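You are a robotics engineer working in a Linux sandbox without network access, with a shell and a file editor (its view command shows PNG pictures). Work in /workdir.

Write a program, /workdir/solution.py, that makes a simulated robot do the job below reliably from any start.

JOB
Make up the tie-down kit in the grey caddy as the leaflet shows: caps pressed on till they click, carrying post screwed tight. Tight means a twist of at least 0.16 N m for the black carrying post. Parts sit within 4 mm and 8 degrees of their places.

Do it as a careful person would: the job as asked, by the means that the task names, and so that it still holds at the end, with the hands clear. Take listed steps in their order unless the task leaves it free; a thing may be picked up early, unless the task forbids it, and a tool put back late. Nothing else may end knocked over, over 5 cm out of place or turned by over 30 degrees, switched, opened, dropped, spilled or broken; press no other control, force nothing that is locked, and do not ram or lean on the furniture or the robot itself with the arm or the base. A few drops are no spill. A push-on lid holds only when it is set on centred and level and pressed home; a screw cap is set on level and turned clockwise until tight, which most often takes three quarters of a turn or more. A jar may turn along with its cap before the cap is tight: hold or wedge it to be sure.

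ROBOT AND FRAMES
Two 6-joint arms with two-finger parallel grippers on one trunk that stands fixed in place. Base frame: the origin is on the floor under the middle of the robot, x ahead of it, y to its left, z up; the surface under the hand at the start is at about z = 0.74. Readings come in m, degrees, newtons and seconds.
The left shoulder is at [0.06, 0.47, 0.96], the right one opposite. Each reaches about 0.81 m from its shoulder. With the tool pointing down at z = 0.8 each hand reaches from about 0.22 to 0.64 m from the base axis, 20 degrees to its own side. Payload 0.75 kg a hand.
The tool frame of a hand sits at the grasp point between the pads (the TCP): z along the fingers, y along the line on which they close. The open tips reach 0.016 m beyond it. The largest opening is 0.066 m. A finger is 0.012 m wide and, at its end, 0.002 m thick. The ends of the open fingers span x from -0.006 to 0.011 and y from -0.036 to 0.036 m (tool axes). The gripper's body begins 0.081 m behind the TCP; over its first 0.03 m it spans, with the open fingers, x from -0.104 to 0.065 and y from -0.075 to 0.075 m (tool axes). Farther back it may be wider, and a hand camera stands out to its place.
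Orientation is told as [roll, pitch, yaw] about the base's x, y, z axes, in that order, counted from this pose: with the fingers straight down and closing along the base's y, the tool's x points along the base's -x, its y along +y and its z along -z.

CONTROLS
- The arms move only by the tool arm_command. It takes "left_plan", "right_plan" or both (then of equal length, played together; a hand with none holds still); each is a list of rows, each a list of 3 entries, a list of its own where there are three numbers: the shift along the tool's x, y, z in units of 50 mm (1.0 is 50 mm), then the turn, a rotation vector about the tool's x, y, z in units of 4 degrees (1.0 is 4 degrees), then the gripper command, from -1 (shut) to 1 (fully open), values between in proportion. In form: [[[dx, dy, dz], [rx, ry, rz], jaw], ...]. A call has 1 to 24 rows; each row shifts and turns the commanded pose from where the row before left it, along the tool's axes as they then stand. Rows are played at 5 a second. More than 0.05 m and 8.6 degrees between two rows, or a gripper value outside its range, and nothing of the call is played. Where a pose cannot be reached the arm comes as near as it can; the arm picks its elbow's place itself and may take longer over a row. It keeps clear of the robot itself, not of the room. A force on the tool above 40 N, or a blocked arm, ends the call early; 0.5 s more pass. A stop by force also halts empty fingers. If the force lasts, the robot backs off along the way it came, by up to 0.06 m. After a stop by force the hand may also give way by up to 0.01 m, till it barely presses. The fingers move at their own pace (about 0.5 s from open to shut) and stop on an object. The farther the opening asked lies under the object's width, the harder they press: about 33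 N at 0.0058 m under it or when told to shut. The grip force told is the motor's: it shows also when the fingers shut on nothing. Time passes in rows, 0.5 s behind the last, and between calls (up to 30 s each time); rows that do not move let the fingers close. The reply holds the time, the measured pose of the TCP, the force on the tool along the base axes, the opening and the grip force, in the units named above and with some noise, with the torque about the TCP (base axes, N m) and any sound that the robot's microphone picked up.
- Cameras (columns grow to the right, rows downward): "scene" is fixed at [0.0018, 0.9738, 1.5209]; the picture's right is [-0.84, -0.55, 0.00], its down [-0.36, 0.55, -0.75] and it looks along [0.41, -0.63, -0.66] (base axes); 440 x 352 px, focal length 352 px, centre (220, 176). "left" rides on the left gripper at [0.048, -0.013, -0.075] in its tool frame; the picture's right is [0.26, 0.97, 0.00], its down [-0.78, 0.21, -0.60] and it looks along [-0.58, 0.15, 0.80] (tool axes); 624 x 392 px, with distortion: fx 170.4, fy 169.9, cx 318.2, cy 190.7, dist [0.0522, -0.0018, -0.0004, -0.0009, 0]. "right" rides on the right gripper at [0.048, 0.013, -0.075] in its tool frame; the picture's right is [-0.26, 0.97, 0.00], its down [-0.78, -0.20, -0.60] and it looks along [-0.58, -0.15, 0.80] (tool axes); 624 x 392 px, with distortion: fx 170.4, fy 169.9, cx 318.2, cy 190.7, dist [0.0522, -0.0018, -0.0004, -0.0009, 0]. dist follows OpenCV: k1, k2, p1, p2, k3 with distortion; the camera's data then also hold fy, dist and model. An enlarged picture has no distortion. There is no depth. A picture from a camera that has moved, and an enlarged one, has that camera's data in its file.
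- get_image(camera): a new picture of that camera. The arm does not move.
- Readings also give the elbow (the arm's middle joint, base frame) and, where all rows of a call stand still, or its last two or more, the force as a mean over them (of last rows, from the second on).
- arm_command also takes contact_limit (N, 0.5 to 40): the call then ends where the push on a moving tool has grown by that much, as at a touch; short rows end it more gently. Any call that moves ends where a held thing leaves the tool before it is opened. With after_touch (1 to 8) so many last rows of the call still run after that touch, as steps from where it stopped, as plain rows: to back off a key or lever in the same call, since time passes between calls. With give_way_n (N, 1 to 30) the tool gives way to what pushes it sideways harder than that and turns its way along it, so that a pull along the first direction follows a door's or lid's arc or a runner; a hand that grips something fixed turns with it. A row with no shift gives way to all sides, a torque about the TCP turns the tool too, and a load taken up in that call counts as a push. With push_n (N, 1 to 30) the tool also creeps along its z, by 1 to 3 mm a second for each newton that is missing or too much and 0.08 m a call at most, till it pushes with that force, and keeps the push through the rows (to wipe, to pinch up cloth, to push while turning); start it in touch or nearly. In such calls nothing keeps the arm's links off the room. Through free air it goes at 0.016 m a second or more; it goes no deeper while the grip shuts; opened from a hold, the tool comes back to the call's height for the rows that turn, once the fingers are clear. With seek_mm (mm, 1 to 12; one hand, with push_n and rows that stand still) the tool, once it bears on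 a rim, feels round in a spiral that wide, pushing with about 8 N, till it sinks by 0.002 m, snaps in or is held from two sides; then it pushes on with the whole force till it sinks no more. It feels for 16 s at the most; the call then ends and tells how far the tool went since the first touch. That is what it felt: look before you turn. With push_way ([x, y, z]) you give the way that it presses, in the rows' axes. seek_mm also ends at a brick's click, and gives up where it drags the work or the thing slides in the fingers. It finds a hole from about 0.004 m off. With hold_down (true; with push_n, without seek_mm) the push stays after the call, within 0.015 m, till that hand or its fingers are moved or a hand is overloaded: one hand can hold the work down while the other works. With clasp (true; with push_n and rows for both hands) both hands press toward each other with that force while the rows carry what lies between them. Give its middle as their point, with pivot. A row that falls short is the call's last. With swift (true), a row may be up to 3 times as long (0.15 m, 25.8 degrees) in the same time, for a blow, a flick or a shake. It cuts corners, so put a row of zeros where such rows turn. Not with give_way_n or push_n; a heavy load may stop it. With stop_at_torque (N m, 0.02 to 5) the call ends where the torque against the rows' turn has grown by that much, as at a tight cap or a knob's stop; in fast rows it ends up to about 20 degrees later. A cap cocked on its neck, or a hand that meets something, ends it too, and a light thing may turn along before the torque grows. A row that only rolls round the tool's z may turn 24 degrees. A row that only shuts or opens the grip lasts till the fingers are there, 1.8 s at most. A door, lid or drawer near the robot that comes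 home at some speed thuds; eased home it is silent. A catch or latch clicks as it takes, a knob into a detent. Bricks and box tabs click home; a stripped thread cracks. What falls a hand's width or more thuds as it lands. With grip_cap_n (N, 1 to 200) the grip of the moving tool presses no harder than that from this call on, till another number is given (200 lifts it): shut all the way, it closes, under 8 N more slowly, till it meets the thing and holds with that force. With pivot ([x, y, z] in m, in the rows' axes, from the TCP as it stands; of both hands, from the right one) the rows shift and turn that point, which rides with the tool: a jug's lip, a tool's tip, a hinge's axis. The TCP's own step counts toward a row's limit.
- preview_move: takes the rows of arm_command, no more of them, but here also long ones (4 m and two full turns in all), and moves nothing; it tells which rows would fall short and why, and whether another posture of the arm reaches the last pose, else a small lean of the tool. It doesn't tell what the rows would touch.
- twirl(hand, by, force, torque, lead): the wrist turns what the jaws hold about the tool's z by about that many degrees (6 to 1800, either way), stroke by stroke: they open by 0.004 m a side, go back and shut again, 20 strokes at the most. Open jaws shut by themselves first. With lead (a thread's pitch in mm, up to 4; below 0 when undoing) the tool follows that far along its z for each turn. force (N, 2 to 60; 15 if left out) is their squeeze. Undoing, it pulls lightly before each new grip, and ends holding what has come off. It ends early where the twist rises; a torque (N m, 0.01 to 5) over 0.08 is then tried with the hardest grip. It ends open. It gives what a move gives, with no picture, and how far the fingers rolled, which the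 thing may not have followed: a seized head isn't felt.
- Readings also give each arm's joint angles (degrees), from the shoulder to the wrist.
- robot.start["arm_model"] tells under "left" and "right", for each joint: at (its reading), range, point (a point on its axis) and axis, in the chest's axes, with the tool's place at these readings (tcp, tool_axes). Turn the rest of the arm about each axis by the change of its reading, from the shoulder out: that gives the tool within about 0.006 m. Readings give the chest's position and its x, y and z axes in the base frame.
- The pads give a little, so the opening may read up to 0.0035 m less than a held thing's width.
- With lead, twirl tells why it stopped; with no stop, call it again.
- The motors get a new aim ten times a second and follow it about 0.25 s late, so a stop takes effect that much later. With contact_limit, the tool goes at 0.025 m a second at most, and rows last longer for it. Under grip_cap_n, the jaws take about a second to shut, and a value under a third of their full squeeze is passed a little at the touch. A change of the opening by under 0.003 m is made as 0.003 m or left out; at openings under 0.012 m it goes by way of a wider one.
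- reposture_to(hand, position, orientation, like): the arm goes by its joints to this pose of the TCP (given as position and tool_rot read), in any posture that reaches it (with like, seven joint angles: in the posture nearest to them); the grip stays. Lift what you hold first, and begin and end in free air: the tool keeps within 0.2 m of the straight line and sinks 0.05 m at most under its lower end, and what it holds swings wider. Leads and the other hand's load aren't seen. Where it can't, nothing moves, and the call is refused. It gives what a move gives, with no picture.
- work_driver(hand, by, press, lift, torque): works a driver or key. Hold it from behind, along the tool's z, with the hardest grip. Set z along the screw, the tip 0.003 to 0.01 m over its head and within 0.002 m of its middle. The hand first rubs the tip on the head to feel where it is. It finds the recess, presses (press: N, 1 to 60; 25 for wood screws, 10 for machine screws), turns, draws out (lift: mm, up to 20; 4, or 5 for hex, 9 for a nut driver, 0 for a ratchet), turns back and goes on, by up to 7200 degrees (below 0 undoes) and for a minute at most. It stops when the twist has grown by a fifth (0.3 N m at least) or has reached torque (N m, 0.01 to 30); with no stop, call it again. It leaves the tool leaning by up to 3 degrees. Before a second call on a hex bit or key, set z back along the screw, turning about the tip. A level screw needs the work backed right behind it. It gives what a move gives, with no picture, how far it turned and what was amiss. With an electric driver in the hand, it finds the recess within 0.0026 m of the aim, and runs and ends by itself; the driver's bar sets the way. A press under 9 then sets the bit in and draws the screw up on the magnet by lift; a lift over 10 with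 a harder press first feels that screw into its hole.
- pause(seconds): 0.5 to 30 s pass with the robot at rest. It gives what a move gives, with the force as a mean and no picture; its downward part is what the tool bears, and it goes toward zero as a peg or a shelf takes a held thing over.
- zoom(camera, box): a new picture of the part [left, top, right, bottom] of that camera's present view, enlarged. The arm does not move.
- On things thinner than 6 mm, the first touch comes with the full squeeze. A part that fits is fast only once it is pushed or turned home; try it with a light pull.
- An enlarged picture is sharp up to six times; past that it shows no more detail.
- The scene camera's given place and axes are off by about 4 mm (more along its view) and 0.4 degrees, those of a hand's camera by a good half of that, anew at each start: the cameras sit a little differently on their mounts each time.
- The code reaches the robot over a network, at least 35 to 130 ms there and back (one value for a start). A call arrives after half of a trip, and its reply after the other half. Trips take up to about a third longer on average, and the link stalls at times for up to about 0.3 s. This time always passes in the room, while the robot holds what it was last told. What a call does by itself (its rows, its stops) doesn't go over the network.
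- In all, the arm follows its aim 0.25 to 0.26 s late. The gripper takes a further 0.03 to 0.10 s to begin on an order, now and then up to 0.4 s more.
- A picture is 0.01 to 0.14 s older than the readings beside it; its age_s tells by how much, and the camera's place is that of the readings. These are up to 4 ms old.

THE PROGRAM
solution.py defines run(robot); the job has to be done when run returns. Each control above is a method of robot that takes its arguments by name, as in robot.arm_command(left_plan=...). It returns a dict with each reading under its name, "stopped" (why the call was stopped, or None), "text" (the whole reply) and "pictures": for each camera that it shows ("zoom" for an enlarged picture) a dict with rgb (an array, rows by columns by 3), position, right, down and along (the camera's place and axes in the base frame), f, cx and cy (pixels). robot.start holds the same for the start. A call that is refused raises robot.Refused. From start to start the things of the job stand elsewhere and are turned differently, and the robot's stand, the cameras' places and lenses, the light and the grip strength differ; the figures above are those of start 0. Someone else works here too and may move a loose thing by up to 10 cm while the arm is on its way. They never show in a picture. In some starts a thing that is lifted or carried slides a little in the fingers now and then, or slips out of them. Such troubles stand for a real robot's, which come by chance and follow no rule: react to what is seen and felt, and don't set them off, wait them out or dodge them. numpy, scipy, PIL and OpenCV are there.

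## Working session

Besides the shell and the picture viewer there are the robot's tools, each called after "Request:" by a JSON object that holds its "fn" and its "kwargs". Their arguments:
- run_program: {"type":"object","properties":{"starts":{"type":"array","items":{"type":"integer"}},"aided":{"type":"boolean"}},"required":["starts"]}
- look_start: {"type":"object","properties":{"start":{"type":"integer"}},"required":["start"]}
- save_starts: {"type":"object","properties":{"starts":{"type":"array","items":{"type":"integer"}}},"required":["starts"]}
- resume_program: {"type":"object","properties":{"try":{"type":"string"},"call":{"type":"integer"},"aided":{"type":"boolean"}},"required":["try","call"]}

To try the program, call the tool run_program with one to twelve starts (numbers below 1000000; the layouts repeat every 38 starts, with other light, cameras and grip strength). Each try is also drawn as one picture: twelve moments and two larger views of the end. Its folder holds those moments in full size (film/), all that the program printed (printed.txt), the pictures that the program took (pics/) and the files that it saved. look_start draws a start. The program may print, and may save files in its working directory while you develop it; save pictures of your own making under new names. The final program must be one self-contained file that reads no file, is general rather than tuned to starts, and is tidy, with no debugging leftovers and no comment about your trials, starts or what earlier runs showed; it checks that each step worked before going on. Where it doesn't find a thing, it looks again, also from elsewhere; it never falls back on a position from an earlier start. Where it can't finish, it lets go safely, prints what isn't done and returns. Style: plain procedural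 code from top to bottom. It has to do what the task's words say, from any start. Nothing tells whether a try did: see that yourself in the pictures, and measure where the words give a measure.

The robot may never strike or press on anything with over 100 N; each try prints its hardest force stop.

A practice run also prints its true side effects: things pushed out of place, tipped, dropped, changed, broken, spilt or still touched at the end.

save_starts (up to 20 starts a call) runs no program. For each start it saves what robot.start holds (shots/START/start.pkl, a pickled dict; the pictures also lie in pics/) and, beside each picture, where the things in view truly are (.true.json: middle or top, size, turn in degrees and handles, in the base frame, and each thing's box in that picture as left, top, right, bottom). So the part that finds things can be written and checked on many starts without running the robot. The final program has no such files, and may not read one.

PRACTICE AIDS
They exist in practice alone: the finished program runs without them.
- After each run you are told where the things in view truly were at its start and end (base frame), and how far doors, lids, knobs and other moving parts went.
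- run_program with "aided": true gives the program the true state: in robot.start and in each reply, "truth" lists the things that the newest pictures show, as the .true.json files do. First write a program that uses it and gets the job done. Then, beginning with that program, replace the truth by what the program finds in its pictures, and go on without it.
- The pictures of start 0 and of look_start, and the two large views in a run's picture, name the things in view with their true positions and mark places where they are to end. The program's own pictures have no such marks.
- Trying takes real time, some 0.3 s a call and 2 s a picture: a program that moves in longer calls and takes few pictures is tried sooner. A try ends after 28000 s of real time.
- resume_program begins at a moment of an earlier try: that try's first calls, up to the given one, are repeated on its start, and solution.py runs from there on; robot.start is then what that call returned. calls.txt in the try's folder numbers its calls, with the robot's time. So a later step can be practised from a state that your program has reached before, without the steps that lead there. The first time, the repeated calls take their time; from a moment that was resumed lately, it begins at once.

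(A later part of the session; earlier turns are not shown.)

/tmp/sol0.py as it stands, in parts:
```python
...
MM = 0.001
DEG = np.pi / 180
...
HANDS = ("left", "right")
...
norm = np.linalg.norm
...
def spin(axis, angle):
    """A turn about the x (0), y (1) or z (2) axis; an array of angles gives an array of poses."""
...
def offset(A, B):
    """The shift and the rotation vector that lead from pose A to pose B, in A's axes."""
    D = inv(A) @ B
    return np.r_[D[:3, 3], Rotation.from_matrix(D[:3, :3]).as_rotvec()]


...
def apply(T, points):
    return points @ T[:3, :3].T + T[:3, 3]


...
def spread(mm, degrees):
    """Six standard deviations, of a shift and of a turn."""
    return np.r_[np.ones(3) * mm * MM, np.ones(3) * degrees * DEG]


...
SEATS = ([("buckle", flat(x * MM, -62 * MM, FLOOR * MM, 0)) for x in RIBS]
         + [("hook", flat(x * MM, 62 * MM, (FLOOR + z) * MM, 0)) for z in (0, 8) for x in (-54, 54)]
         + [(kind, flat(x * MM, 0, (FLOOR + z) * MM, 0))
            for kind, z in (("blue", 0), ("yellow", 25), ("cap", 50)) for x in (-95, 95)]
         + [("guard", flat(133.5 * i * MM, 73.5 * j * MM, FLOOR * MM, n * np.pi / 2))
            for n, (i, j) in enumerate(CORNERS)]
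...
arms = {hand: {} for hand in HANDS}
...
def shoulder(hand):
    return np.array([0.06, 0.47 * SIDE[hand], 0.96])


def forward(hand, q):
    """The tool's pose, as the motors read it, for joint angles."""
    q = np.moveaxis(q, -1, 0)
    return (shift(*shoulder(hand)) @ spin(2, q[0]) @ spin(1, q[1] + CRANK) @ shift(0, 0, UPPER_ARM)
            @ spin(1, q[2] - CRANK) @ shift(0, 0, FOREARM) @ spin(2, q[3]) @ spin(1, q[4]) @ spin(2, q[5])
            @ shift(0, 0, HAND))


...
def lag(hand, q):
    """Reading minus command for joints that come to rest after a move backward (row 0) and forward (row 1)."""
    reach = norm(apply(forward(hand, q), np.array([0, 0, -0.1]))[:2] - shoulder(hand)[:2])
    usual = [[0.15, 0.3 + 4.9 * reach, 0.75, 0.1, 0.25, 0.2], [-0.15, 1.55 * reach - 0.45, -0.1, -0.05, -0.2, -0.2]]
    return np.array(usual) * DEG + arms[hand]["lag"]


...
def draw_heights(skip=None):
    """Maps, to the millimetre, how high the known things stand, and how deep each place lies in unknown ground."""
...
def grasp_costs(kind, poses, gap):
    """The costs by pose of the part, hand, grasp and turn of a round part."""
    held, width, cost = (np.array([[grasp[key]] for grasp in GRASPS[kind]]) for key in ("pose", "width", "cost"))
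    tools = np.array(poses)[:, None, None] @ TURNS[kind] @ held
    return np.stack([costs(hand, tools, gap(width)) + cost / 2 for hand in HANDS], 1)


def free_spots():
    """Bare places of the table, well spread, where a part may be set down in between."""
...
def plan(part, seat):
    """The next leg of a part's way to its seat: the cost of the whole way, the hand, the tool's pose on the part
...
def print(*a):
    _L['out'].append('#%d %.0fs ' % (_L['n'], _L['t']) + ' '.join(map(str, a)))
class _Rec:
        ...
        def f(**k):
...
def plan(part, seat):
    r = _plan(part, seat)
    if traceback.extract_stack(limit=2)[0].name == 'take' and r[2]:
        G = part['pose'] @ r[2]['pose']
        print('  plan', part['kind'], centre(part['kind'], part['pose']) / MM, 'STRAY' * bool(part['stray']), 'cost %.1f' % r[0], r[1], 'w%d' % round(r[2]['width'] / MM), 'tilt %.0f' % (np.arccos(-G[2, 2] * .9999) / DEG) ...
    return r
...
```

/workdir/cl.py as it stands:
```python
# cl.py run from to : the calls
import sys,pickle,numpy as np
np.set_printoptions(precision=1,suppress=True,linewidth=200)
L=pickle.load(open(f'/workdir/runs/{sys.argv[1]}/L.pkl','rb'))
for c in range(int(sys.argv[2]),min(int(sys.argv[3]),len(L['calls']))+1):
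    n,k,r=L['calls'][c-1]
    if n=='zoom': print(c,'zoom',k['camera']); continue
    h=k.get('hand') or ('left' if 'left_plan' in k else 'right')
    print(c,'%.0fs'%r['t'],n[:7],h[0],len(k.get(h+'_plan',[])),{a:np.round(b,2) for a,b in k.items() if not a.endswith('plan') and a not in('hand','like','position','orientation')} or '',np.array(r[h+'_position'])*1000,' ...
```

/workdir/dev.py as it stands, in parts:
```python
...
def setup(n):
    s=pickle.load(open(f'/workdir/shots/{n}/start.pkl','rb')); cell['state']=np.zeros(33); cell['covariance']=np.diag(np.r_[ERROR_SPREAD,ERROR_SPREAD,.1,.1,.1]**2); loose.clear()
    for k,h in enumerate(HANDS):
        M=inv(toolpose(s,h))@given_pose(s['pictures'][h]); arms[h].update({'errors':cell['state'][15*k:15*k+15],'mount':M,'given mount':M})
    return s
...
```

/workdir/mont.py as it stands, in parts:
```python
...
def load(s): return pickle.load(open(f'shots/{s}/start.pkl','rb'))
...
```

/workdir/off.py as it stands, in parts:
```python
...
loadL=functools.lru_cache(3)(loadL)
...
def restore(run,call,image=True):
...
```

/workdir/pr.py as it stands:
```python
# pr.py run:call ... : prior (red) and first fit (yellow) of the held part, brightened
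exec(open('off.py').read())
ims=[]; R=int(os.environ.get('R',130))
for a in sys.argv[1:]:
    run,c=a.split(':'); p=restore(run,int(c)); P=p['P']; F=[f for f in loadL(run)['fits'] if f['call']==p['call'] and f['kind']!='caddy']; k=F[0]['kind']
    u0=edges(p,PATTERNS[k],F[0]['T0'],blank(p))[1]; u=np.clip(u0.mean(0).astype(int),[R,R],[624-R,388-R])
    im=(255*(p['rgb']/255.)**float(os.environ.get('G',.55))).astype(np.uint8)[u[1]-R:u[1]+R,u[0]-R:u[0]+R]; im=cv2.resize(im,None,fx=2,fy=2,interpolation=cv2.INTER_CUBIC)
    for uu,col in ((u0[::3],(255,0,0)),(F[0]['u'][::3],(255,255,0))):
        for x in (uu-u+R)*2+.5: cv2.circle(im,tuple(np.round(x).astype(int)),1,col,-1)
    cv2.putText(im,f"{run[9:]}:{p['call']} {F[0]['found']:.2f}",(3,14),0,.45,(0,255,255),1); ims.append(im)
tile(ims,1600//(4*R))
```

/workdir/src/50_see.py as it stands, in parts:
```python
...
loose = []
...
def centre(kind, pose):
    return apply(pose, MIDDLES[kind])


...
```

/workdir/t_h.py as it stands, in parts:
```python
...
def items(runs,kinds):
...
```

```bash
cd /workdir && cat > lag4.py <<'E'
exec(open('off.py').read())
np.set_printoptions(precision=1,suppress=True,linewidth=200)
run,h=sys.argv[1],sys.argv[2]; L=loadL(run); a,b=int(sys.argv[3]),int(sys.argv[4])
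setup(0); arms[h]['lag']=np.zeros((2,6))
re=[i+1 for i,c in enumerate(L['calls']) if c[0]=='reposture_to' and c[1]['hand']==h]
last=0
for l in L['lag']:
    if l['h']==h and a<=l['call']<=b and not l['opt']:
        mv=l['q']-l['q0']
        if np.abs(mv).max()>8*DEG:
            ways=(l['goal']>l['before']).astype(int)
            s=l['q']-l['aim']-lag(h,l['q'])[ways,range(6)]
            d=offset(forward(h,l['q']-s),forward(h,l['q']))/spread(1,1)
            print(l['call'],l['by'][:8],'R' if any(last<r<=l['call'] for r in re) else '','surprise',s/DEG,'tool',d,'aim',(l['aim']/DEG).round(0).astype(int)); last=l['call']
E
python3 lag4.py 021_start25 left 150 430 | cut -c1-170; python3 - <<'E'
import pickle
L=pickle.load(open('/workdir/runs/021_start25/L.pkl','rb'))
print(L['calls'][362][2]['text']); print(L['calls'][379][2]['text'])
E
```

```text
154 insert R surprise [-0.3  0.   0.1  0.2  0.2 -0.3] tool [ 3.  -0.5  0.6 -0.4  0.1  0.2] aim [-49  49  64  10  60 -55]
179 draw_cad R surprise [-0.1 -0.1 -0.   0.   0.1 -0. ] tool [-0.6 -0.8 -1.5 -0.  -0.   0.1] aim [-52  47  55   1  77  36]
186 draw_cad  surprise [ 0.4  0.2 -0.2  0.4  0.  -0.1] tool [ 2.2  4.5  1.3 -0.3  0.2 -0.2] aim [-57  42  78   2  57  30]
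189 look_nea  surprise [-0.1 -0.  -0.1  0.   0.1 -0.2] tool [-0.  -0.9 -0.5  0.   0.  -0.1] aim [-45  29  72   1  59  -4]
192 look_nea  surprise [-0.2  0.  -0.3  0.4  0.3 -0.8] tool [-0.7 -0.9 -1.1 -0.3  0.  -0.3] aim [-51  18  91   2  51  -4]
195 look_nea  surprise [-0.   0.1 -0.3  0.2  0.1 -0.1] tool [-0.8  0.4  0.1 -0.2 -0.  -0. ] aim [-38  32  71   1  59  -4]
198 park  surprise [-0.3 -0.4  0.2  0.  -0.2 -0. ] tool [ 0.8 -1.2 -0.4 -0.  -0.3  0.3] aim [ -5 -22 117   2  84  -4]
262 take  surprise [-0.2 -0.1 -0.1  0.1  0.1 -0.4] tool [ 0.6 -1.  -1.5  0.  -0.2 -0.2] aim [-67  46  67   1  66 -63]
270 insert  surprise [-0.3  0.  -0.2  0.1  0.1 -0.4] tool [ 2.6  0.1 -0.8  0.1 -0.1 -0.1] aim [ -39   56   49    2   75 -104]
286 park R surprise [-0.1 -0.1 -0.1 -0.1  0.2 -0. ] tool [ 0.5 -0.5 -0.9  0.1  0.1  0. ] aim [ -4 -22 117   1  84  -4]
329 take  surprise [-0.  -0.4  0.7  0.2 -0.5 -0.6] tool [ 1.5  0.7  0.1 -0.1 -0.2 -0.5] aim [-65  37  85   2  58 -21]
337 insert  surprise [ 0.  -0.1  0.1  0.1 -0.1  0.1] tool [-0.9 -0.3 -0.4  0.1 -0.1  0.1] aim [ -39   56   48    2   75 -104]
352 park R surprise [-0.3  0.3 -0.4 -0.   0.2 -0.5] tool [-1.5 -1.4 -0.9  0.   0.  -0.2] aim [ -4 -22 117   1  84  -4]
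429 take  surprise [-0.3  0.5 -0.6 -0.1  0.4 -0.3] tool [-2.1 -2.1  0.6  0.1  0.2 -0.1] aim [-27  12 129   2  40  -2]
t: 587.2
left_position: [0.3067, 0.4546, 1.0311]
left_tool_rot: [1.5, 0.3, -0.6]
left_force: [1.7, -0.5, 0.6]
left_ft_torque: [-0.01, -0.06, 0.02]
left_finger_gap: 0.05
left_gripper_force: 0.0
left_joint angles: [4.8, -20.6, 0.0, 116.5, -1.5, 84.5, 4.3]
left_elbow: [0.011, 0.4741, 1.2621]
right_position: [0.5037, 0.0091, 0.8135]
right_tool_rot: [3.1, -24.4, 58.1]
right_force: [-7.3, -7.8, 0.2]
right_ft_torque: [0.14, -0.14, -0.04]
right_finger_gap: 0.007
right_gripper_force: 29.9
right_joint angles: [44.6, 57.3, 0.0, 47.5, 10.8, 52.5, -19.1]
right_elbow: [0.2631, -0.2698, 1.072]
right joints allow a turn about the tool's z of: [190.0, -150.0]
chest position: [-0.0002, 0.0001, 0.9601]
chest axes: [[1.0, 0.0, 0.0], [0.0, 1.0, 0.0], [0.0, 0.0, 1.0]]
t: 601.4
left_position: [0.3064, 0.4547, 1.0317]
left_tool_rot: [1.5, 0.2, -0.5]
left_force: [-0.2, -0.2, 0.0]
left_ft_torque: [0.01, 0.04, 0.02]
left_finger_gap: 0.05
left_gripper_force: 0.1
left_joint angles: [4.7, -20.7, 0.0, 116.5, -1.4, 84.6, 4.3]
left_elbow: [0.0099, 0.4741, 1.2621]
right_position: [0.5057, 0.008, 0.7958]
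right_tool_rot: [3.7, -24.3, 57.4]
right_force: [1.4, 1.7, 7.8]
right_ft_torque: [-0.08, 0.08, 0.04]
right_finger_gap: 0.007
right_gripper_force: 30.3
right_joint angles: [44.2, 59.2, 0.0, 47.2, 11.6, 51.2, -19.5]
right_elbow: [0.2661, -0.269, 1.0619]
chest position: [-0.0003, 0.0001, 0.9601]
chest axes: [[1.0, 0.0, 0.0001], [0.0, 1.0, 0.0], [-0.0001, 0.0, 1.0]]
```

```bash
cd /workdir && python3 lag4.py 021_start25 right 1 430 | cut -c1-150; python3 lag4.py 021_start21 right 1 900 | cut -c1-150 | head -60
```

```text
6 look_rou R surprise [-0.1 -0.3  0.2 -0.  -0.2 -0.1] tool [ 0.4 -0.4 -0.2 -0.  -0.3 -0. ] aim [ 20  -2 103   0  92   0]
10 look_rou  surprise [ 0.1 -0.1 -0.  -0.1 -0.1  0.1] tool [-0.6 -0.  -0.6  0.3 -0.1 -0. ] aim [ 30   0 102   0  92 -45]
14 look_rou  surprise [-0.1 -1.6  0.4 -0.  -0.4 -0.1] tool [ 2.7  2.2 -5.6  1.1 -1.1 -0.1] aim [ 45   0 103   0  92 -45]
18 look_rou  surprise [ 0.1 -0.1 -0.   0.1  0.1  0. ] tool [ 1.   0.7 -1.1 -0.1  0.1 -0.1] aim [60 18 77  0 68 45]
22 look_rou  surprise [-0.1  0.  -0.  -0.  -0.3 -0.2] tool [-1.1 -1.4 -0.1  0.1 -0.3 -0.1] aim [50 25 67  0 66  0]
26 look_rou  surprise [-0.1 -0.  -0.3 -0.   0.2 -0.1] tool [-1.2  0.2 -1.6 -0.  -0.1 -0.1] aim [40 16 78  0 69 45]
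30 look_rou  surprise [-0.2 -0.2  0.  -0.1  0.2 -0.1] tool [ 0.4 -1.6 -1.9  0.1 -0.  -0. ] aim [35 16 78  0 68  0]
34 park  surprise [-0.2 -0.2  0.  -0.1  0.  -0.1] tool [ 0.5 -1.4 -0.5  0.1 -0.1  0.1] aim [  5 -22 117   0  84   0]
81 calibrat  surprise [-0.1 -0.   0.  -0.2 -0.  -0.1] tool [ 0.  -1.6 -0.1  0.2 -0.  -0.1] aim [48 43 52  4 81 -1]
84 calibrat  surprise [ 0.  -0.2  0.2 -0.2 -0.1  0.1] tool [ 0.2 -0.  -0.9  0.1 -0.1 -0.1] aim [48 24 93  4 27 -2]
87 calibrat  surprise [-0.  -0.   0.1 -0.1 -0.3 -0.2] tool [-0.8 -0.5  0.1  0.1 -0.3 -0.3] aim [48 26 90  4 45 -1]
90 park  surprise [-0.1 -0.   0.1  0.1 -0.1 -0.1] tool [-0.1  0.   0.1 -0.1 -0.1 -0. ] aim [  4 -22 117   4  81  -1]
199 take  surprise [-0.4  0.7 -0.2  0.9 -0.2 -1. ] tool [-0.7 -0.2  3.1 -0.8 -0.1  0. ] aim [ 39  14 127  -3  45 -26]
209 insert  surprise [-0.4  0.4  0.1  0.6 -0.4 -0.2] tool [ 1.2  2.1  5.3  0.1 -0.5  0.4] aim [  59   55   51   -6   66 -116]
222 take  surprise [ 0.1  0.4 -0.   0.4 -0.3 -0.2] tool [-1.9 -0.8  3.7  0.1 -0.3 -0.1] aim [  29   54   50   -6   67 -119]
231 insert  surprise [-0.4  0.9 -0.7  0.3  0.3 -0.5] tool [-3.2 -2.   4.6  0.1  0.5 -0. ] aim [49 55 50 12 76 49]
244 take  surprise [ 0.   0.7 -0.3  0.1 -0.1  0.1] tool [-0.2  0.   4.2 -0.   0.3  0.1] aim [-1 30 96  3 49 -4]
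253 set_down  surprise [-0.1  0.5 -0.4  0.4  0.1 -0.3] tool [0.1 0.4 2.5 0.1 0.4 0.1] aim [65 41 81  3 53 73]
261 park  surprise [-0.2  0.5 -0.4  0.4  0.1  0.1] tool [-1.6  0.5  0.5 -0.4  0.3  0.4] aim [  4 -23 116   4  81  -1]
287 take  surprise [-0.3  0.8  0.1 -0.   0.2  0.5] tool [-5.9 -3.1  5.8  0.9 -0.1  1.1] aim [ 4 41 79 27 57 80]
297 insert  surprise [-0.5  1.2 -1.3  1.3  1.1 -0.4] tool [-2.9  1.7  5.4  1.1 -0.5  0.9] aim [ 45  53  50  10  50 161]
310 take  surprise [-0.3  1.2 -1.   0.6  0.8  0.3] tool [ 1.5 -0.6  6.1 -1.   0.3  0.9] aim [ 26  37  79  12  51 -52]
319 set_down  surprise [-0.5  0.9 -1.5  1.1  1.  -0.3] tool [ 0.3 -3.5  0.9 -0.6 -0.8  0.6] aim [ 64  48  68  14  56 -74]
328 park  surprise [ 0.1  1.  -0.3  0.5  0.3  0.5] tool [-1.4  2.   2.7 -0.5  0.9  0.5] aim [  4 -23 117   3  81  -1]
353 take  surprise [-0.1  1.4 -0.4  1.   0.6 -0.5] tool [ 1.2  2.2  6.6 -1.3 -0.3  0.7] aim [ 19  18 122  36  34 -99]
363 insert  surprise [ 0.   1.8 -2.5  1.1  1.7  0.4] tool [ 0.5  3.2  6.8 -1.2  0.6  1. ] aim [ 45  55  49  10  51 -19]
428 park R surprise [ 0.5 -0.2 -0.  -0.2 -0.   0.3] tool [-0.   1.5 -0.7  0.2 -0.2 -0.2] aim [  4 -23 117   3  81  -2]
6 look_rou R surprise [-0.  -0.1 -0.2  0.   0.1  0.1] tool [ 0.1 -0.1 -1.7 -0.  -0.2  0.1] aim [ 20  -2 103   0  92   0]
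10 look_rou  surprise [ 0.   0.1  0.1 -0.1 -0.2  0. ] tool [-0.2 -0.8  0.7  0.2  0.  -0. ] aim [ 30   0 103   0  92 -45]
14 look_rou  surprise [-0.2  0.   0.1 -0.2  0.2 -0.2] tool [ 1.8 -0.4  0.6 -0.1  0.4 -0. ] aim [ 45  -2 103   0  92 -45]
18 look_rou  surprise [ 0.2 -0.  -0.  -0.1  0.1  0. ] tool [ 1.   0.6 -0.2  0.1  0.1 -0.2] aim [60 18 77  0 68 45]
22 look_rou  surprise [ 0.  -0.1  0.2 -0.1 -0.   0.3] tool [0.9 0.1 0.2 0.1 0.1 0.2] aim [50 25 67  0 66  0]
26 look_rou  surprise [-0.1 -0.1 -0.1  0.   0.2  0.1] tool [-0.2 -0.2 -1.1  0.   0.   0.2] aim [40 16 78  0 69 45]
30 look_rou  surprise [ 0.   0.2  0.1 -0.2 -0.2  0. ] tool [ 0.5 -0.4  2.4  0.2  0.2 -0.1] aim [35 18 78  0 68  0]
34 park  surprise [ 0.3 -0.3 -0.1 -0.   0.2  0.3] tool [ 0.4  1.3 -1.9  0.  -0.2  0. ] aim [  5 -22 117   0  84   0]
81 calibrat  surprise [-0.4 -0.3  0.3  0.3 -0.3 -0.2] tool [ 0.3 -3.  -0.7 -0.3 -0.2  0.2] aim [50 43 54 -2 83 -2]
84 calibrat  surprise [-0.2 -0.2  0.3 -0.1 -0.2 -0.3] tool [ 0.1 -2.6 -0.7  0.2 -0.1 -0.2] aim [50 40 68 -2 41 -2]
87 calibrat  surprise [ 0.1 -0.   0.1 -0.2 -0.1 -0.1] tool [ 0.   0.9  0.   0.1 -0.  -0.3] aim [50 41 64 -2 59 -1]
90 park  surprise [ 0.3 -0.3  0.  -0.   0.2 -0.2] tool [ 0.9  0.9 -1.1  0.  -0.1 -0.4] aim [  5 -22 117  -2  84  -2]
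111 take  surprise [-0.  -0.2 -0.3 -0.5  0.5  0.6] tool [ 0.7 -1.4 -1.9  0.1  0.3  0.3] aim [ 20  10 133  -2  37 -62]
120 set_down  surprise [-0.   0.3 -0.6 -0.   0.6 -0.2] tool [-0.1 -0.4  0.5 -0.   0.4 -0.2] aim [63 49 67 -2 63 -9]
129 park  surprise [ 0.2 -0.4 -0.1 -0.3  0.2  0.1] tool [ 0.8 -0.5 -2.2  0.3 -0.3 -0.1] aim [  5 -22 117  -2  84  -2]
153 take  surprise [-0.2 -0.  -0.1 -0.   0.3 -0.1] tool [-1.2 -0.7 -0.6  0.1  0.1  0.1] aim [ 38  18 120  -2  42  56]
163 recover R surprise [-0.1  0.  -0.2  0.2  0.3 -0.6] tool [-0.6  0.  -0.5  0.   0.2 -0.4] aim [ 35  13 115  -2  49  54]
164 look_nea  surprise [-0.1 -0.1 -0.2 -0.1 -0.   0. ] tool [-1.6 -1.  -1.8  0.1 -0.4  0. ] aim [ 36  -4 121  -2  61  -2]
167 look_nea  surprise [-0.   0.   0.3 -0.  -0.3 -0.1] tool [ 0.3 -0.8  1.6  0.1  0.  -0.1] aim [48 20 88 -2 71 44]
170 look_nea  surprise [-0.2  0.   0.1 -0.  -0.2 -0.1] tool [ 0.7 -0.4  0.7  0.   0.   0. ] aim [ 25 -16 136  -1  61 -47]
173 take  surprise [-0.2 -0.2  0.2 -0.  -0.  -0.5] tool [-1.3 -1.4 -0.6 -0.  -0.  -0.2] aim [ 48  23 111  -2  47  66]
177 take  surprise [ 0.2 -0.2  0.4 -0.2 -0.5  0.4] tool [-0.7  0.   0.1  0.3  0.3  0.1] aim [  45   23  110   -2   47 -111]
185 set_down  surprise [ 0.   0.   0.2  0.  -0.4  0.1] tool [-0.3  0.5  1.3  0.  -0.2  0.1] aim [63 47 67 -2 63 -9]
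193 park  surprise [-0.4 -0.5  0.6 -0.1 -0.2 -0.4] tool [ 2.5 -2.2  0.9  0.1 -0.1  0. ] aim [  5 -22 117  -2  84  -2]
216 take  surprise [-0.2 -0.1  0.5  0.1 -0.7 -0.1] tool [-0.9 -0.8  1.3 -0.4 -0.1  0.2] aim [35 34 90 -2 56 53]
224 set_down  surprise [-0.1  0.4 -0.6  0.2  0.5  0.1] tool [-0.5 -0.2  0.9 -0.2  0.2  0.2] aim [63 49 66 -2 64 -9]
232 park  surprise [-0.1 -0.3  0.3 -0.2 -0.  -0.2] tool [ 1.5 -1.1 -0.   0.2 -0.1 -0.1] aim [  5 -22 117  -2  84  -2]
257 take  surprise [-0.3  0.1  0.1 -0.2 -0.2 -0. ] tool [ 3.4 -2.4  0.1  0.2  0.2  0.2] aim [ 16  54  54  17  62 -63]
260 take  surprise [-0.  -0.   0.2  0.1 -0.2 -0.1] tool [ 0.7 -0.3  0.7 -0.1  0.1  0. ] aim [ 28  47  67 -14  48  34]
270 recover R surprise [-0.1 -0.2  0.5 -0.1 -0.2  0.1] tool [ 0.7 -2.2  0.6  0.1  0.   0.1] aim [ 27  43  60 -12  58  30]
271 look_nea  surprise [ 0.   0.1 -0.2 -0.1  0.   0.2] tool [-0.9 -0.3 -0.   0.1 -0.1  0.1] aim [17 30 71 -2 60 -2]
274 look_nea  surprise [-0.1 -0.1  0.6  0.2 -0.3 -0.3] tool [ 2.3 -0.2  1.8 -0.1  0.2 -0.1] aim [30 32 70 -2 61 -2]
280 set_down  surprise [ 0.1 -2.3  0.   0.3  0.2 -0.1] tool [-11.1   4.  -16.7  -1.3  -1.5   0.7] aim [ 45  35  99 -29  34  64]
287 take  surprise [ 0.   0.  -0.  -0.1 -0.   0.1] tool [ 0.  -0.3 -0.2  0.1  0.   0. ] aim [ 44  50  61 -16  83 -44]
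295 insert  surprise [-0.3  0.2  0.6  0.2  0.1  0. ] tool [-2.5  4.3  4.8 -0.6 -0.7  0.2] aim [  59   59   45  -19   63 -127]
311 take  surprise [ 0.1 -0.3 -0.5 -0.4  0.1  0.2] tool [-3.8  3.  -4.  -0.4 -0.7 -0.1] aim [ 10  28  98 -14  47  64]
320 set_down  surprise [-0.2 -0.4  0.5 -0.  -0.1 -0.2] tool [ 1.7 -1.7 -2.2  0.1 -0.1 -0. ] aim [ 62  46  75   5  51 -36]
328 park  surprise [-0.  -0.1 -0.2 -0.2  0.2 -0.1] tool [ 0.2 -0.8 -1.3  0.2 -0.1 -0.1] aim [  5 -22 117  -2  84  -1]
351 take  surprise [-0.3  0.  -0.3 -0.   0.4 -0.2] tool [ 1.3 -3.  -1.3 -0.   0.1  0.1] aim [ 22  42  75  -2  63 -32]
360 set_down  surprise [-0.2  0.1 -0.2 -0.1  0.4 -0.2] tool [ 1.4 -1.7 -0.2 -0.1  0.3 -0.1] aim [ 64  52  62  -2  65 -30]
368 park  surprise [ 0.1 -0.1 -0.2 -0.3  0.3  0.1] tool [ 0.1 -0.6 -1.8  0.3 -0.1  0. ] aim [  5 -22 117  -2  84  -1]
501 take  surprise [-0.2  0.2  0.4 -0.3 -0.  -0.3] tool [ 3.6  1.5  3.7 -0.5  0.3 -0.1] aim [ 11  62  35   8  81 -84]
514 recover R surprise [-0.2  0.7 -1.4 -0.2  0.8  0.2] tool [ 2.2 -0.8  0.1 -0.1  0.2  0.2] aim [ 11  61  27   8  88 -83]
515 look_nea  surprise [-0.  -0.4  0.2 -0.  -0.1 -0. ] tool [-0.  -0.6 -2.2  0.1 -0.2 -0. ] aim [21 31 70 -2 62 -2]
518 look_nea  surprise [-0.1  0.  -0.  -0.1  0.1 -0. ] tool [ 0.3 -1.6  0.2  0.1  0.1  0.1] aim [ 8 33 69 -2 63 -2]
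521 look_nea  surprise [-0.1 -0.2 -0.1  0.2  0.2 -0.3] tool [-0.6 -0.6 -2.  -0.1 -0.1 -0. ] aim [15 16 94 -1 53 -2]
524 take  surprise [-0.1 -0.3  0.6 -0.2 -0.3  0. ] tool [ 1.8  0.3 -0.4  0.1  0.2  0.1] aim [ 11  62  36   8  80 -84]
534 set_down  surprise [ 0.  -0.2  0.5 -0.1 -0.4 -0. ] tool [ 1.3  0.6  0.6  0.1  0.  -0.1] aim [ 62  46  74   5  50 -36]
543 park R surprise [-0.  -0.  -0.2 -0.   0.2 -0.2] tool [ 0.2 -0.2 -1.   0.   0.  -0.2] aim [  5 -22 117  -2  84  -2]
574 take  surprise [-0.2  0.  -0.1 -0.1 -0.1  0.2] tool [-1.3 -2.8 -0.3  0.1 -0.2  0.4] aim [36 54 53 -4 64 10]
582 set_down  surprise [-0.1  0.1 -0.1 -0.3  0.4  0.5] tool [ 1.6 -0.9  0.5 -0.   0.5  0.4] aim [ 63  41  86   4  45 -27]
590 park  surprise [ 0.1  1.7 -0.1 -0.2 -0.1  0.1] tool [-2.8 -0.1  6.5  0.2  1.5 -0. ] aim [  5 -22 116  -2  84  -2]
822 take  surprise [-0.1  0.4 -0.2 -0.1 -0.3 -0. ] tool [-1.8  1.8  2.  -0.2 -0.1  0. ] aim [49 37 88 43 46 88]
832 insert  surprise [-0.3  1.1 -1.4  0.3  0.7 -0.6] tool [-0.5  2.2  5.  -0.4 -0.4 -0. ] aim [  49   59   43  -29   51 -130]
846 park  surprise [ 0.3  0.5 -0.2 -0.4 -0.1  0.5] tool [-1.8  0.1  0.9  0.3  0.2  0.1] aim [  5 -23 117  -2  84  -1]
```

```bash
cd /workdir && cat > stiff.py <<'E'
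exec(open('off.py').read())
np.set_printoptions(precision=2,suppress=True,linewidth=200)
setup(0)
def jac(h,q):
    T=forward(h,q); J=np.zeros((6,6))
    for j in range(6):
        d=np.zeros(6); d[j]=1e-5; o=offset(T,forward(h,q+d))/1e-5
        J[:3,j]=T[:3,:3]@o[:3]; J[3:,j]=T[:3,:3]@o[3:]
    return J
for run in ['021_start0','021_start12','021_start21','021_start17']:
  L=loadL(run)
  for h in HANDS:
    X=[];Y=[];R=[]
    for l in L['lag']:
        if l['h']!=h or l['load'] or l['opt']: continue
        r=L['calls'][l['call']-1][2]
        if h+'_force' not in r: continue
        tau=jac(h,l['q']).T@np.r_[r[h+'_force'],r[h+'_ft_torque']]
        X.append(l['q']-l['aim']); Y.append(tau); R.append(norm(apply(forward(h,l['q']),np.array([0,0,-.1]))[:2]-shoulder(h)[:2]))
    X,Y,R=map(np.array,(X,Y,R))
    if len(X)<20: continue
    out=[]
    for j in range(6):
        A=np.c_[Y[:,j],np.ones(len(R)),R]; c=np.linalg.lstsq(A,X[:,j]/DEG,rcond=None)[0]
        out.append('%.2f(%.2f|%.2f)'%(c[0],np.std(A@c-X[:,j]/DEG),np.std(Y[:,j])))
    print(run,h,len(X),'deg/Nm',' '.join(out))
for run in ['021_start0','021_start1','021_start12','021_start21','021_start17','021_start25','021_start29','021_start37']:
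  L=loadL(run); s=''
  for i,(n,k,r) in enumerate(L['calls']):
    if 'snap' in r.get('heard',''):
        h='left' if 'left_plan' in k else 'right'
        s+=' | %d %s %s'%(i+1,{a:b for a,b in k.items() if a in('push_n','contact_limit')},r[h+'_force'])
  print(run,s)
E
python3 stiff.py; python3 cl.py 021_start25 581 592
```

```text
021_start0 left 328 deg/Nm 0.18(0.15|0.27) 0.48(0.86|1.21) 0.25(0.29|1.22) 0.13(0.20|0.10) -0.05(0.30|0.68) 2.32(0.28|0.03)
021_start0 right 95 deg/Nm 0.18(0.25|0.37) 0.31(0.86|1.72) 0.18(0.27|1.42) 0.89(0.22|0.21) 0.04(0.30|0.85) 2.86(0.26|0.04)
021_start12 left 215 deg/Nm 0.14(0.19|0.29) 0.43(0.91|1.42) 0.21(0.36|1.32) 0.05(0.25|0.11) -0.03(0.30|0.78) 2.46(0.30|0.03)
021_start12 right 94 deg/Nm 0.13(0.20|0.36) 0.37(0.96|1.25) 0.26(0.36|1.33) 0.56(0.23|0.11) -0.03(0.31|0.89) 0.02(0.23|0.02)
021_start21 left 254 deg/Nm 0.11(0.16|0.30) 0.43(0.87|1.26) 0.23(0.33|1.43) 0.15(0.19|0.11) 0.01(0.29|0.80) 1.40(0.27|0.03)
021_start21 right 140 deg/Nm 0.12(0.15|0.35) 0.23(0.85|2.46) 0.17(0.35|1.82) 0.19(0.21|0.13) 0.06(0.30|0.90) 2.21(0.25|0.03)
021_start17 left 244 deg/Nm 0.13(0.17|0.32) 0.60(0.89|1.12) 0.20(0.45|1.19) -0.07(0.24|0.10) 0.08(0.35|0.78) 0.13(0.31|0.03)
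021_start17 right 87 deg/Nm 0.08(0.21|0.29) 0.26(0.95|1.44) 0.16(0.39|1.44) 0.40(0.80|0.12) -0.03(0.37|0.91) 3.88(0.56|0.02)
021_start0  | 549 {'push_n': 20} [-8.6, 1.4, 18.8] | 648 {'push_n': 20} [-7.8, 6.0, 19.2]
021_start1  | 817 {'push_n': 20} [-6.3, 1.5, 19.8] | 914 {} [2.1, -2.2, 0.8]
021_start12  | 541 {'push_n': 20} [-8.6, 4.6, 20.6] | 570 {'push_n': 20} [-8.5, 7.3, 20.7]
021_start21  | 730 {'push_n': 20} [-4.9, 2.6, 19.6] | 763 {'push_n': 30} [4.3, -4.2, 20.3]
021_start17  | 757 {'push_n': 20} [-7.9, 3.1, 20.6] | 787 {'push_n': 30} [6.9, -6.4, 16.2]
021_start25  | 555 {'push_n': 20} [-4.5, 3.8, 19.8] | 745 {'push_n': 30} [3.4, -4.9, 18.6]
021_start29  | 532 {'push_n': 20} [-5.6, 0.9, 20.3] | 560 {'push_n': 20} [-4.3, 2.6, 21.6]
021_start37  | 705 {'push_n': 20} [-6.4, 1.2, 20.9] | 735 {'contact_limit': 12} [-2.1, 1.8, 15.5]
581 869s arm_com l 7  [444.9 -46.4 850.9] F [1.2, -0.3, 1.5] Tz 0.01 gap 0.0 23.7 
582 870s arm_com l 3  [444.6 -44.4 834.9] F [-2.0, 1.0, 2.1] Tz 0.02 gap 0.0 23.2 
583 871s arm_com l 2  [445.6 -46.8 832.9] F [-4.5, 4.1, 1.4] Tz 0.04 gap 0.0 23.6 
584 872s arm_com l 2 {'contact_limit': np.int64(12)} [446.9 -47.4 832.2] F [0.2, -1.3, 6.4] Tz 0.01 gap 0.0 23.3 
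585 874s arm_com l 10 {'push_n': np.int64(20), 'push_way': array([0.3, 0. , 0.9])} [450.8 -51.8 830.5] F [-0.9, 2.3, 21.1] Tz 0.01 gap 0.0 23.3 
586 875s repostu l 0  [450.8 -52.  830.7] F [-3.5, 4.9, 13.4] Tz 0.02 gap 0.0 23.5 
587 878s arm_com l 10 {'push_n': np.int64(30), 'push_way': array([0.4, 0. , 0.9])} [460.2 -62.5 819.1] F [2.9, -1.2, 21.3] Tz 0.01 gap 0.0 23.2 
588 879s repostu l 0  [460.3 -62.9 818.9] F [1.1, -0.9, 7.3] Tz 0.06 gap 0.0 24.1 
589 881s arm_com l 7  [444.8 -48.  861.6] F [1.3, -2.0, -3.1] Tz 0.02 gap 0.0 23.5 
590 882s arm_com l 2  [445.2 -48.5 867. ] F [3.7, -4.2, -1.0] Tz -0.01 gap 50.0 0.1 
591 zoom left
592 884s arm_com l 6  [447.5 -47.3 854.6] F [6.6, -10.1, 0.2] Tz 0.03 gap 0.0 23.4 
```

```bash
cd /workdir && cat > t15.py <<'E'
exec(open('off.py').read())
np.set_printoptions(precision=1,suppress=True,linewidth=200)
restore('021_start29',630,False)
seat=SEATS[17][1]
for part in loose:
    print(part['kind'],centre(part['kind'],part['pose'])/MM,np.arctan2(part['pose'][1,0],part['pose'][0,0])/DEG,part['score'],part['pose'][2,2])
    if part['kind']=='guard':
        for yaw in range(0,360,30):
            P=dict(part,pose=part['pose']@spin(2,yaw*DEG)); draw_heights(skip=part)
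            t=grasp_costs('guard',[P['pose']],wide_gap)[0]
            loose_=loose[:]; loose[:]=[x for x in loose if x is not part]
            print(yaw,'take %.1f'%t.min(),'plan %.1f'%plan(P,seat)[0]); loose[:]=loose_
print(len(free_spots()))
E
python3 t15.py; python3 lg.py 021_start29 0 110 -s | cut -c1-900; ls runs/021_start29/ runs/021_start29/film
```

```text
guard [792.9 591.2 762.5] -160.00000000000003 0.7741508459926265 1.0
0 take 100.0 plan 100.0
30 take 8.0 plan 18.6
60 take 4.5 plan 11.8
90 take 5.4 plan 13.0
120 take 100.0 plan 100.0
150 take 8.0 plan 18.3
180 take 3.6 plan 9.2
210 take 7.2 plan 16.5
240 take 100.0 plan 100.0
270 take 4.0 plan 9.8
300 take 7.5 plan 16.5
330 take 8.5 plan 18.9
post [352.3  96.4 758.3] 180.0 0.7631942524580391 6.123233995736766e-17
16
89 survey [527 268 -89] blue(441,537|0.77) blue(489,798|0.74) buckle(322,8|0.84) buckle(343,337|0.82) buckle(315,-107|0.82) buckle(485,-239|0.82) cap(296,803|0.79) cap(675,374|0.79) guard(643,487|0.82) guard(793,591|0.77) guard(365,726|0.73) guard(390,611|0.70) hook(591,-90|0.88) hook(468,23|0.87) hook(624,-193|0.82) hook(584,35|0.77) post(352,96|0.76) yellow(536,673|0.72) yellow(617,665|0.70) | 107 buckle: 1.1a 0.5z 1.5d
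runs/021_start29/:
L.pkl
calls.txt
film
film.png
map89.png
out.txt
pics
printed.txt
solution.py

runs/021_start29/film:
00_0s.png
01_40s.png
02_79s.png
03_159s.png
04_228s.png
05_332s.png
06_536s.png
07_740s.png
08_961s.png
09_1151s.png
10_1359s.png
11_1608s.png
```

```bash
cd /workdir && cat > t16.py <<'E'
exec(open('off.py').read())
np.set_printoptions(precision=1,suppress=True,linewidth=200)
for run in ['021_start0','021_start12','021_start21','021_start17','021_start25','021_start29']:
    L=loadL(run); F=[f for f in L['fits'] if f['kind']=='caddy' and f['call'] in L['pics'] and {'caddy_below','on_seat'}&set(L['pics'][f['call']]['by'])]
    first={}
    for f in F: first.setdefault(f['call'],[]).append(f)
    fs=np.array([v[0]['found'] for v in first.values()]); n=np.array([len(v[0]['u']) for v in first.values()])
    print(run,len(fs),'found pct',np.percentile(fs,[0,5,25,50])*100,'n pct',np.percentile(n,[0,5,25,50]))
    for c,v in first.items():
        if len(v)>1: print('   ',c,L['pics'][c]['by'][-1],[('%.2f'%f['found'],len(f['u']),(offset(f['T0'],f['T'])/spread(1,1))[[0,1,5]].round(1).tolist()) for f in v])
E
python3 t16.py; python3 pr.py 021_start21:385
```

```text
021_start0 98 found pct [53.1 62.  77.5 86.2] n pct [ 47.   70.5 110.8 143. ]
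    199 look_at_load [('0.54', 204, [0.2, -0.6, -0.3]), ('0.57', 206, [-0.2, 0.5, -0.1]), ('0.54', 204, [0.2, 0.7, -0.1])]
    206 look_at_load [('0.53', 182, [-0.0, 1.0, -0.1]), ('0.54', 187, [6.8, 0.7, -0.2])]
021_start12 71 found pct [59.5 63.7 79.8 86.1] n pct [ 39.   50.5 110.  139. ]
021_start21 68 found pct [47.7 56.2 75.4 86.8] n pct [ 36.   44.4  84.  122. ]
    385 look_at_load [('0.50', 71, [0.6, -0.2, 0.1]), ('0.32', 68, [-0.6, 0.7, -0.5])]
    424 look_at_load [('0.48', 76, [0.5, -0.2, -0.1]), ('0.63', 86, [-2.5, 2.5, 1.0])]
    459 look_at_load [('0.53', 70, [0.5, -0.2, -0.1]), ('0.76', 82, [-3.1, 4.4, 1.7])]
021_start17 89 found pct [70.7 78.5 88.4 92.6] n pct [ 46.   62.4  88.  121. ]
021_start25 96 found pct [53.1 63.9 76.6 83.9] n pct [ 41.   66.2 100.2 136. ]
    126 look_at_load [('0.53', 205, [0.0, -0.7, -0.3]), ('0.51', 206, [1.0, -0.9, -0.4])]
    481 look_at_load [('0.55', 118, [-1.1, 1.4, -0.4]), ('0.61', 119, [-2.1, 1.5, -0.8]), ('0.57', 116, [0.0, -0.2, -0.0])]
021_start29 64 found pct [52.  64.4 77.  87.9] n pct [ 37.   48.8  75.8 123. ]
    172 look_at_load [('0.52', 57, [-1.3, 4.7, -0.2]), ('0.75', 60, [0.3, -0.2, -0.8]), ('0.70', 53, [-0.0, -0.1, -0.9])]
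```

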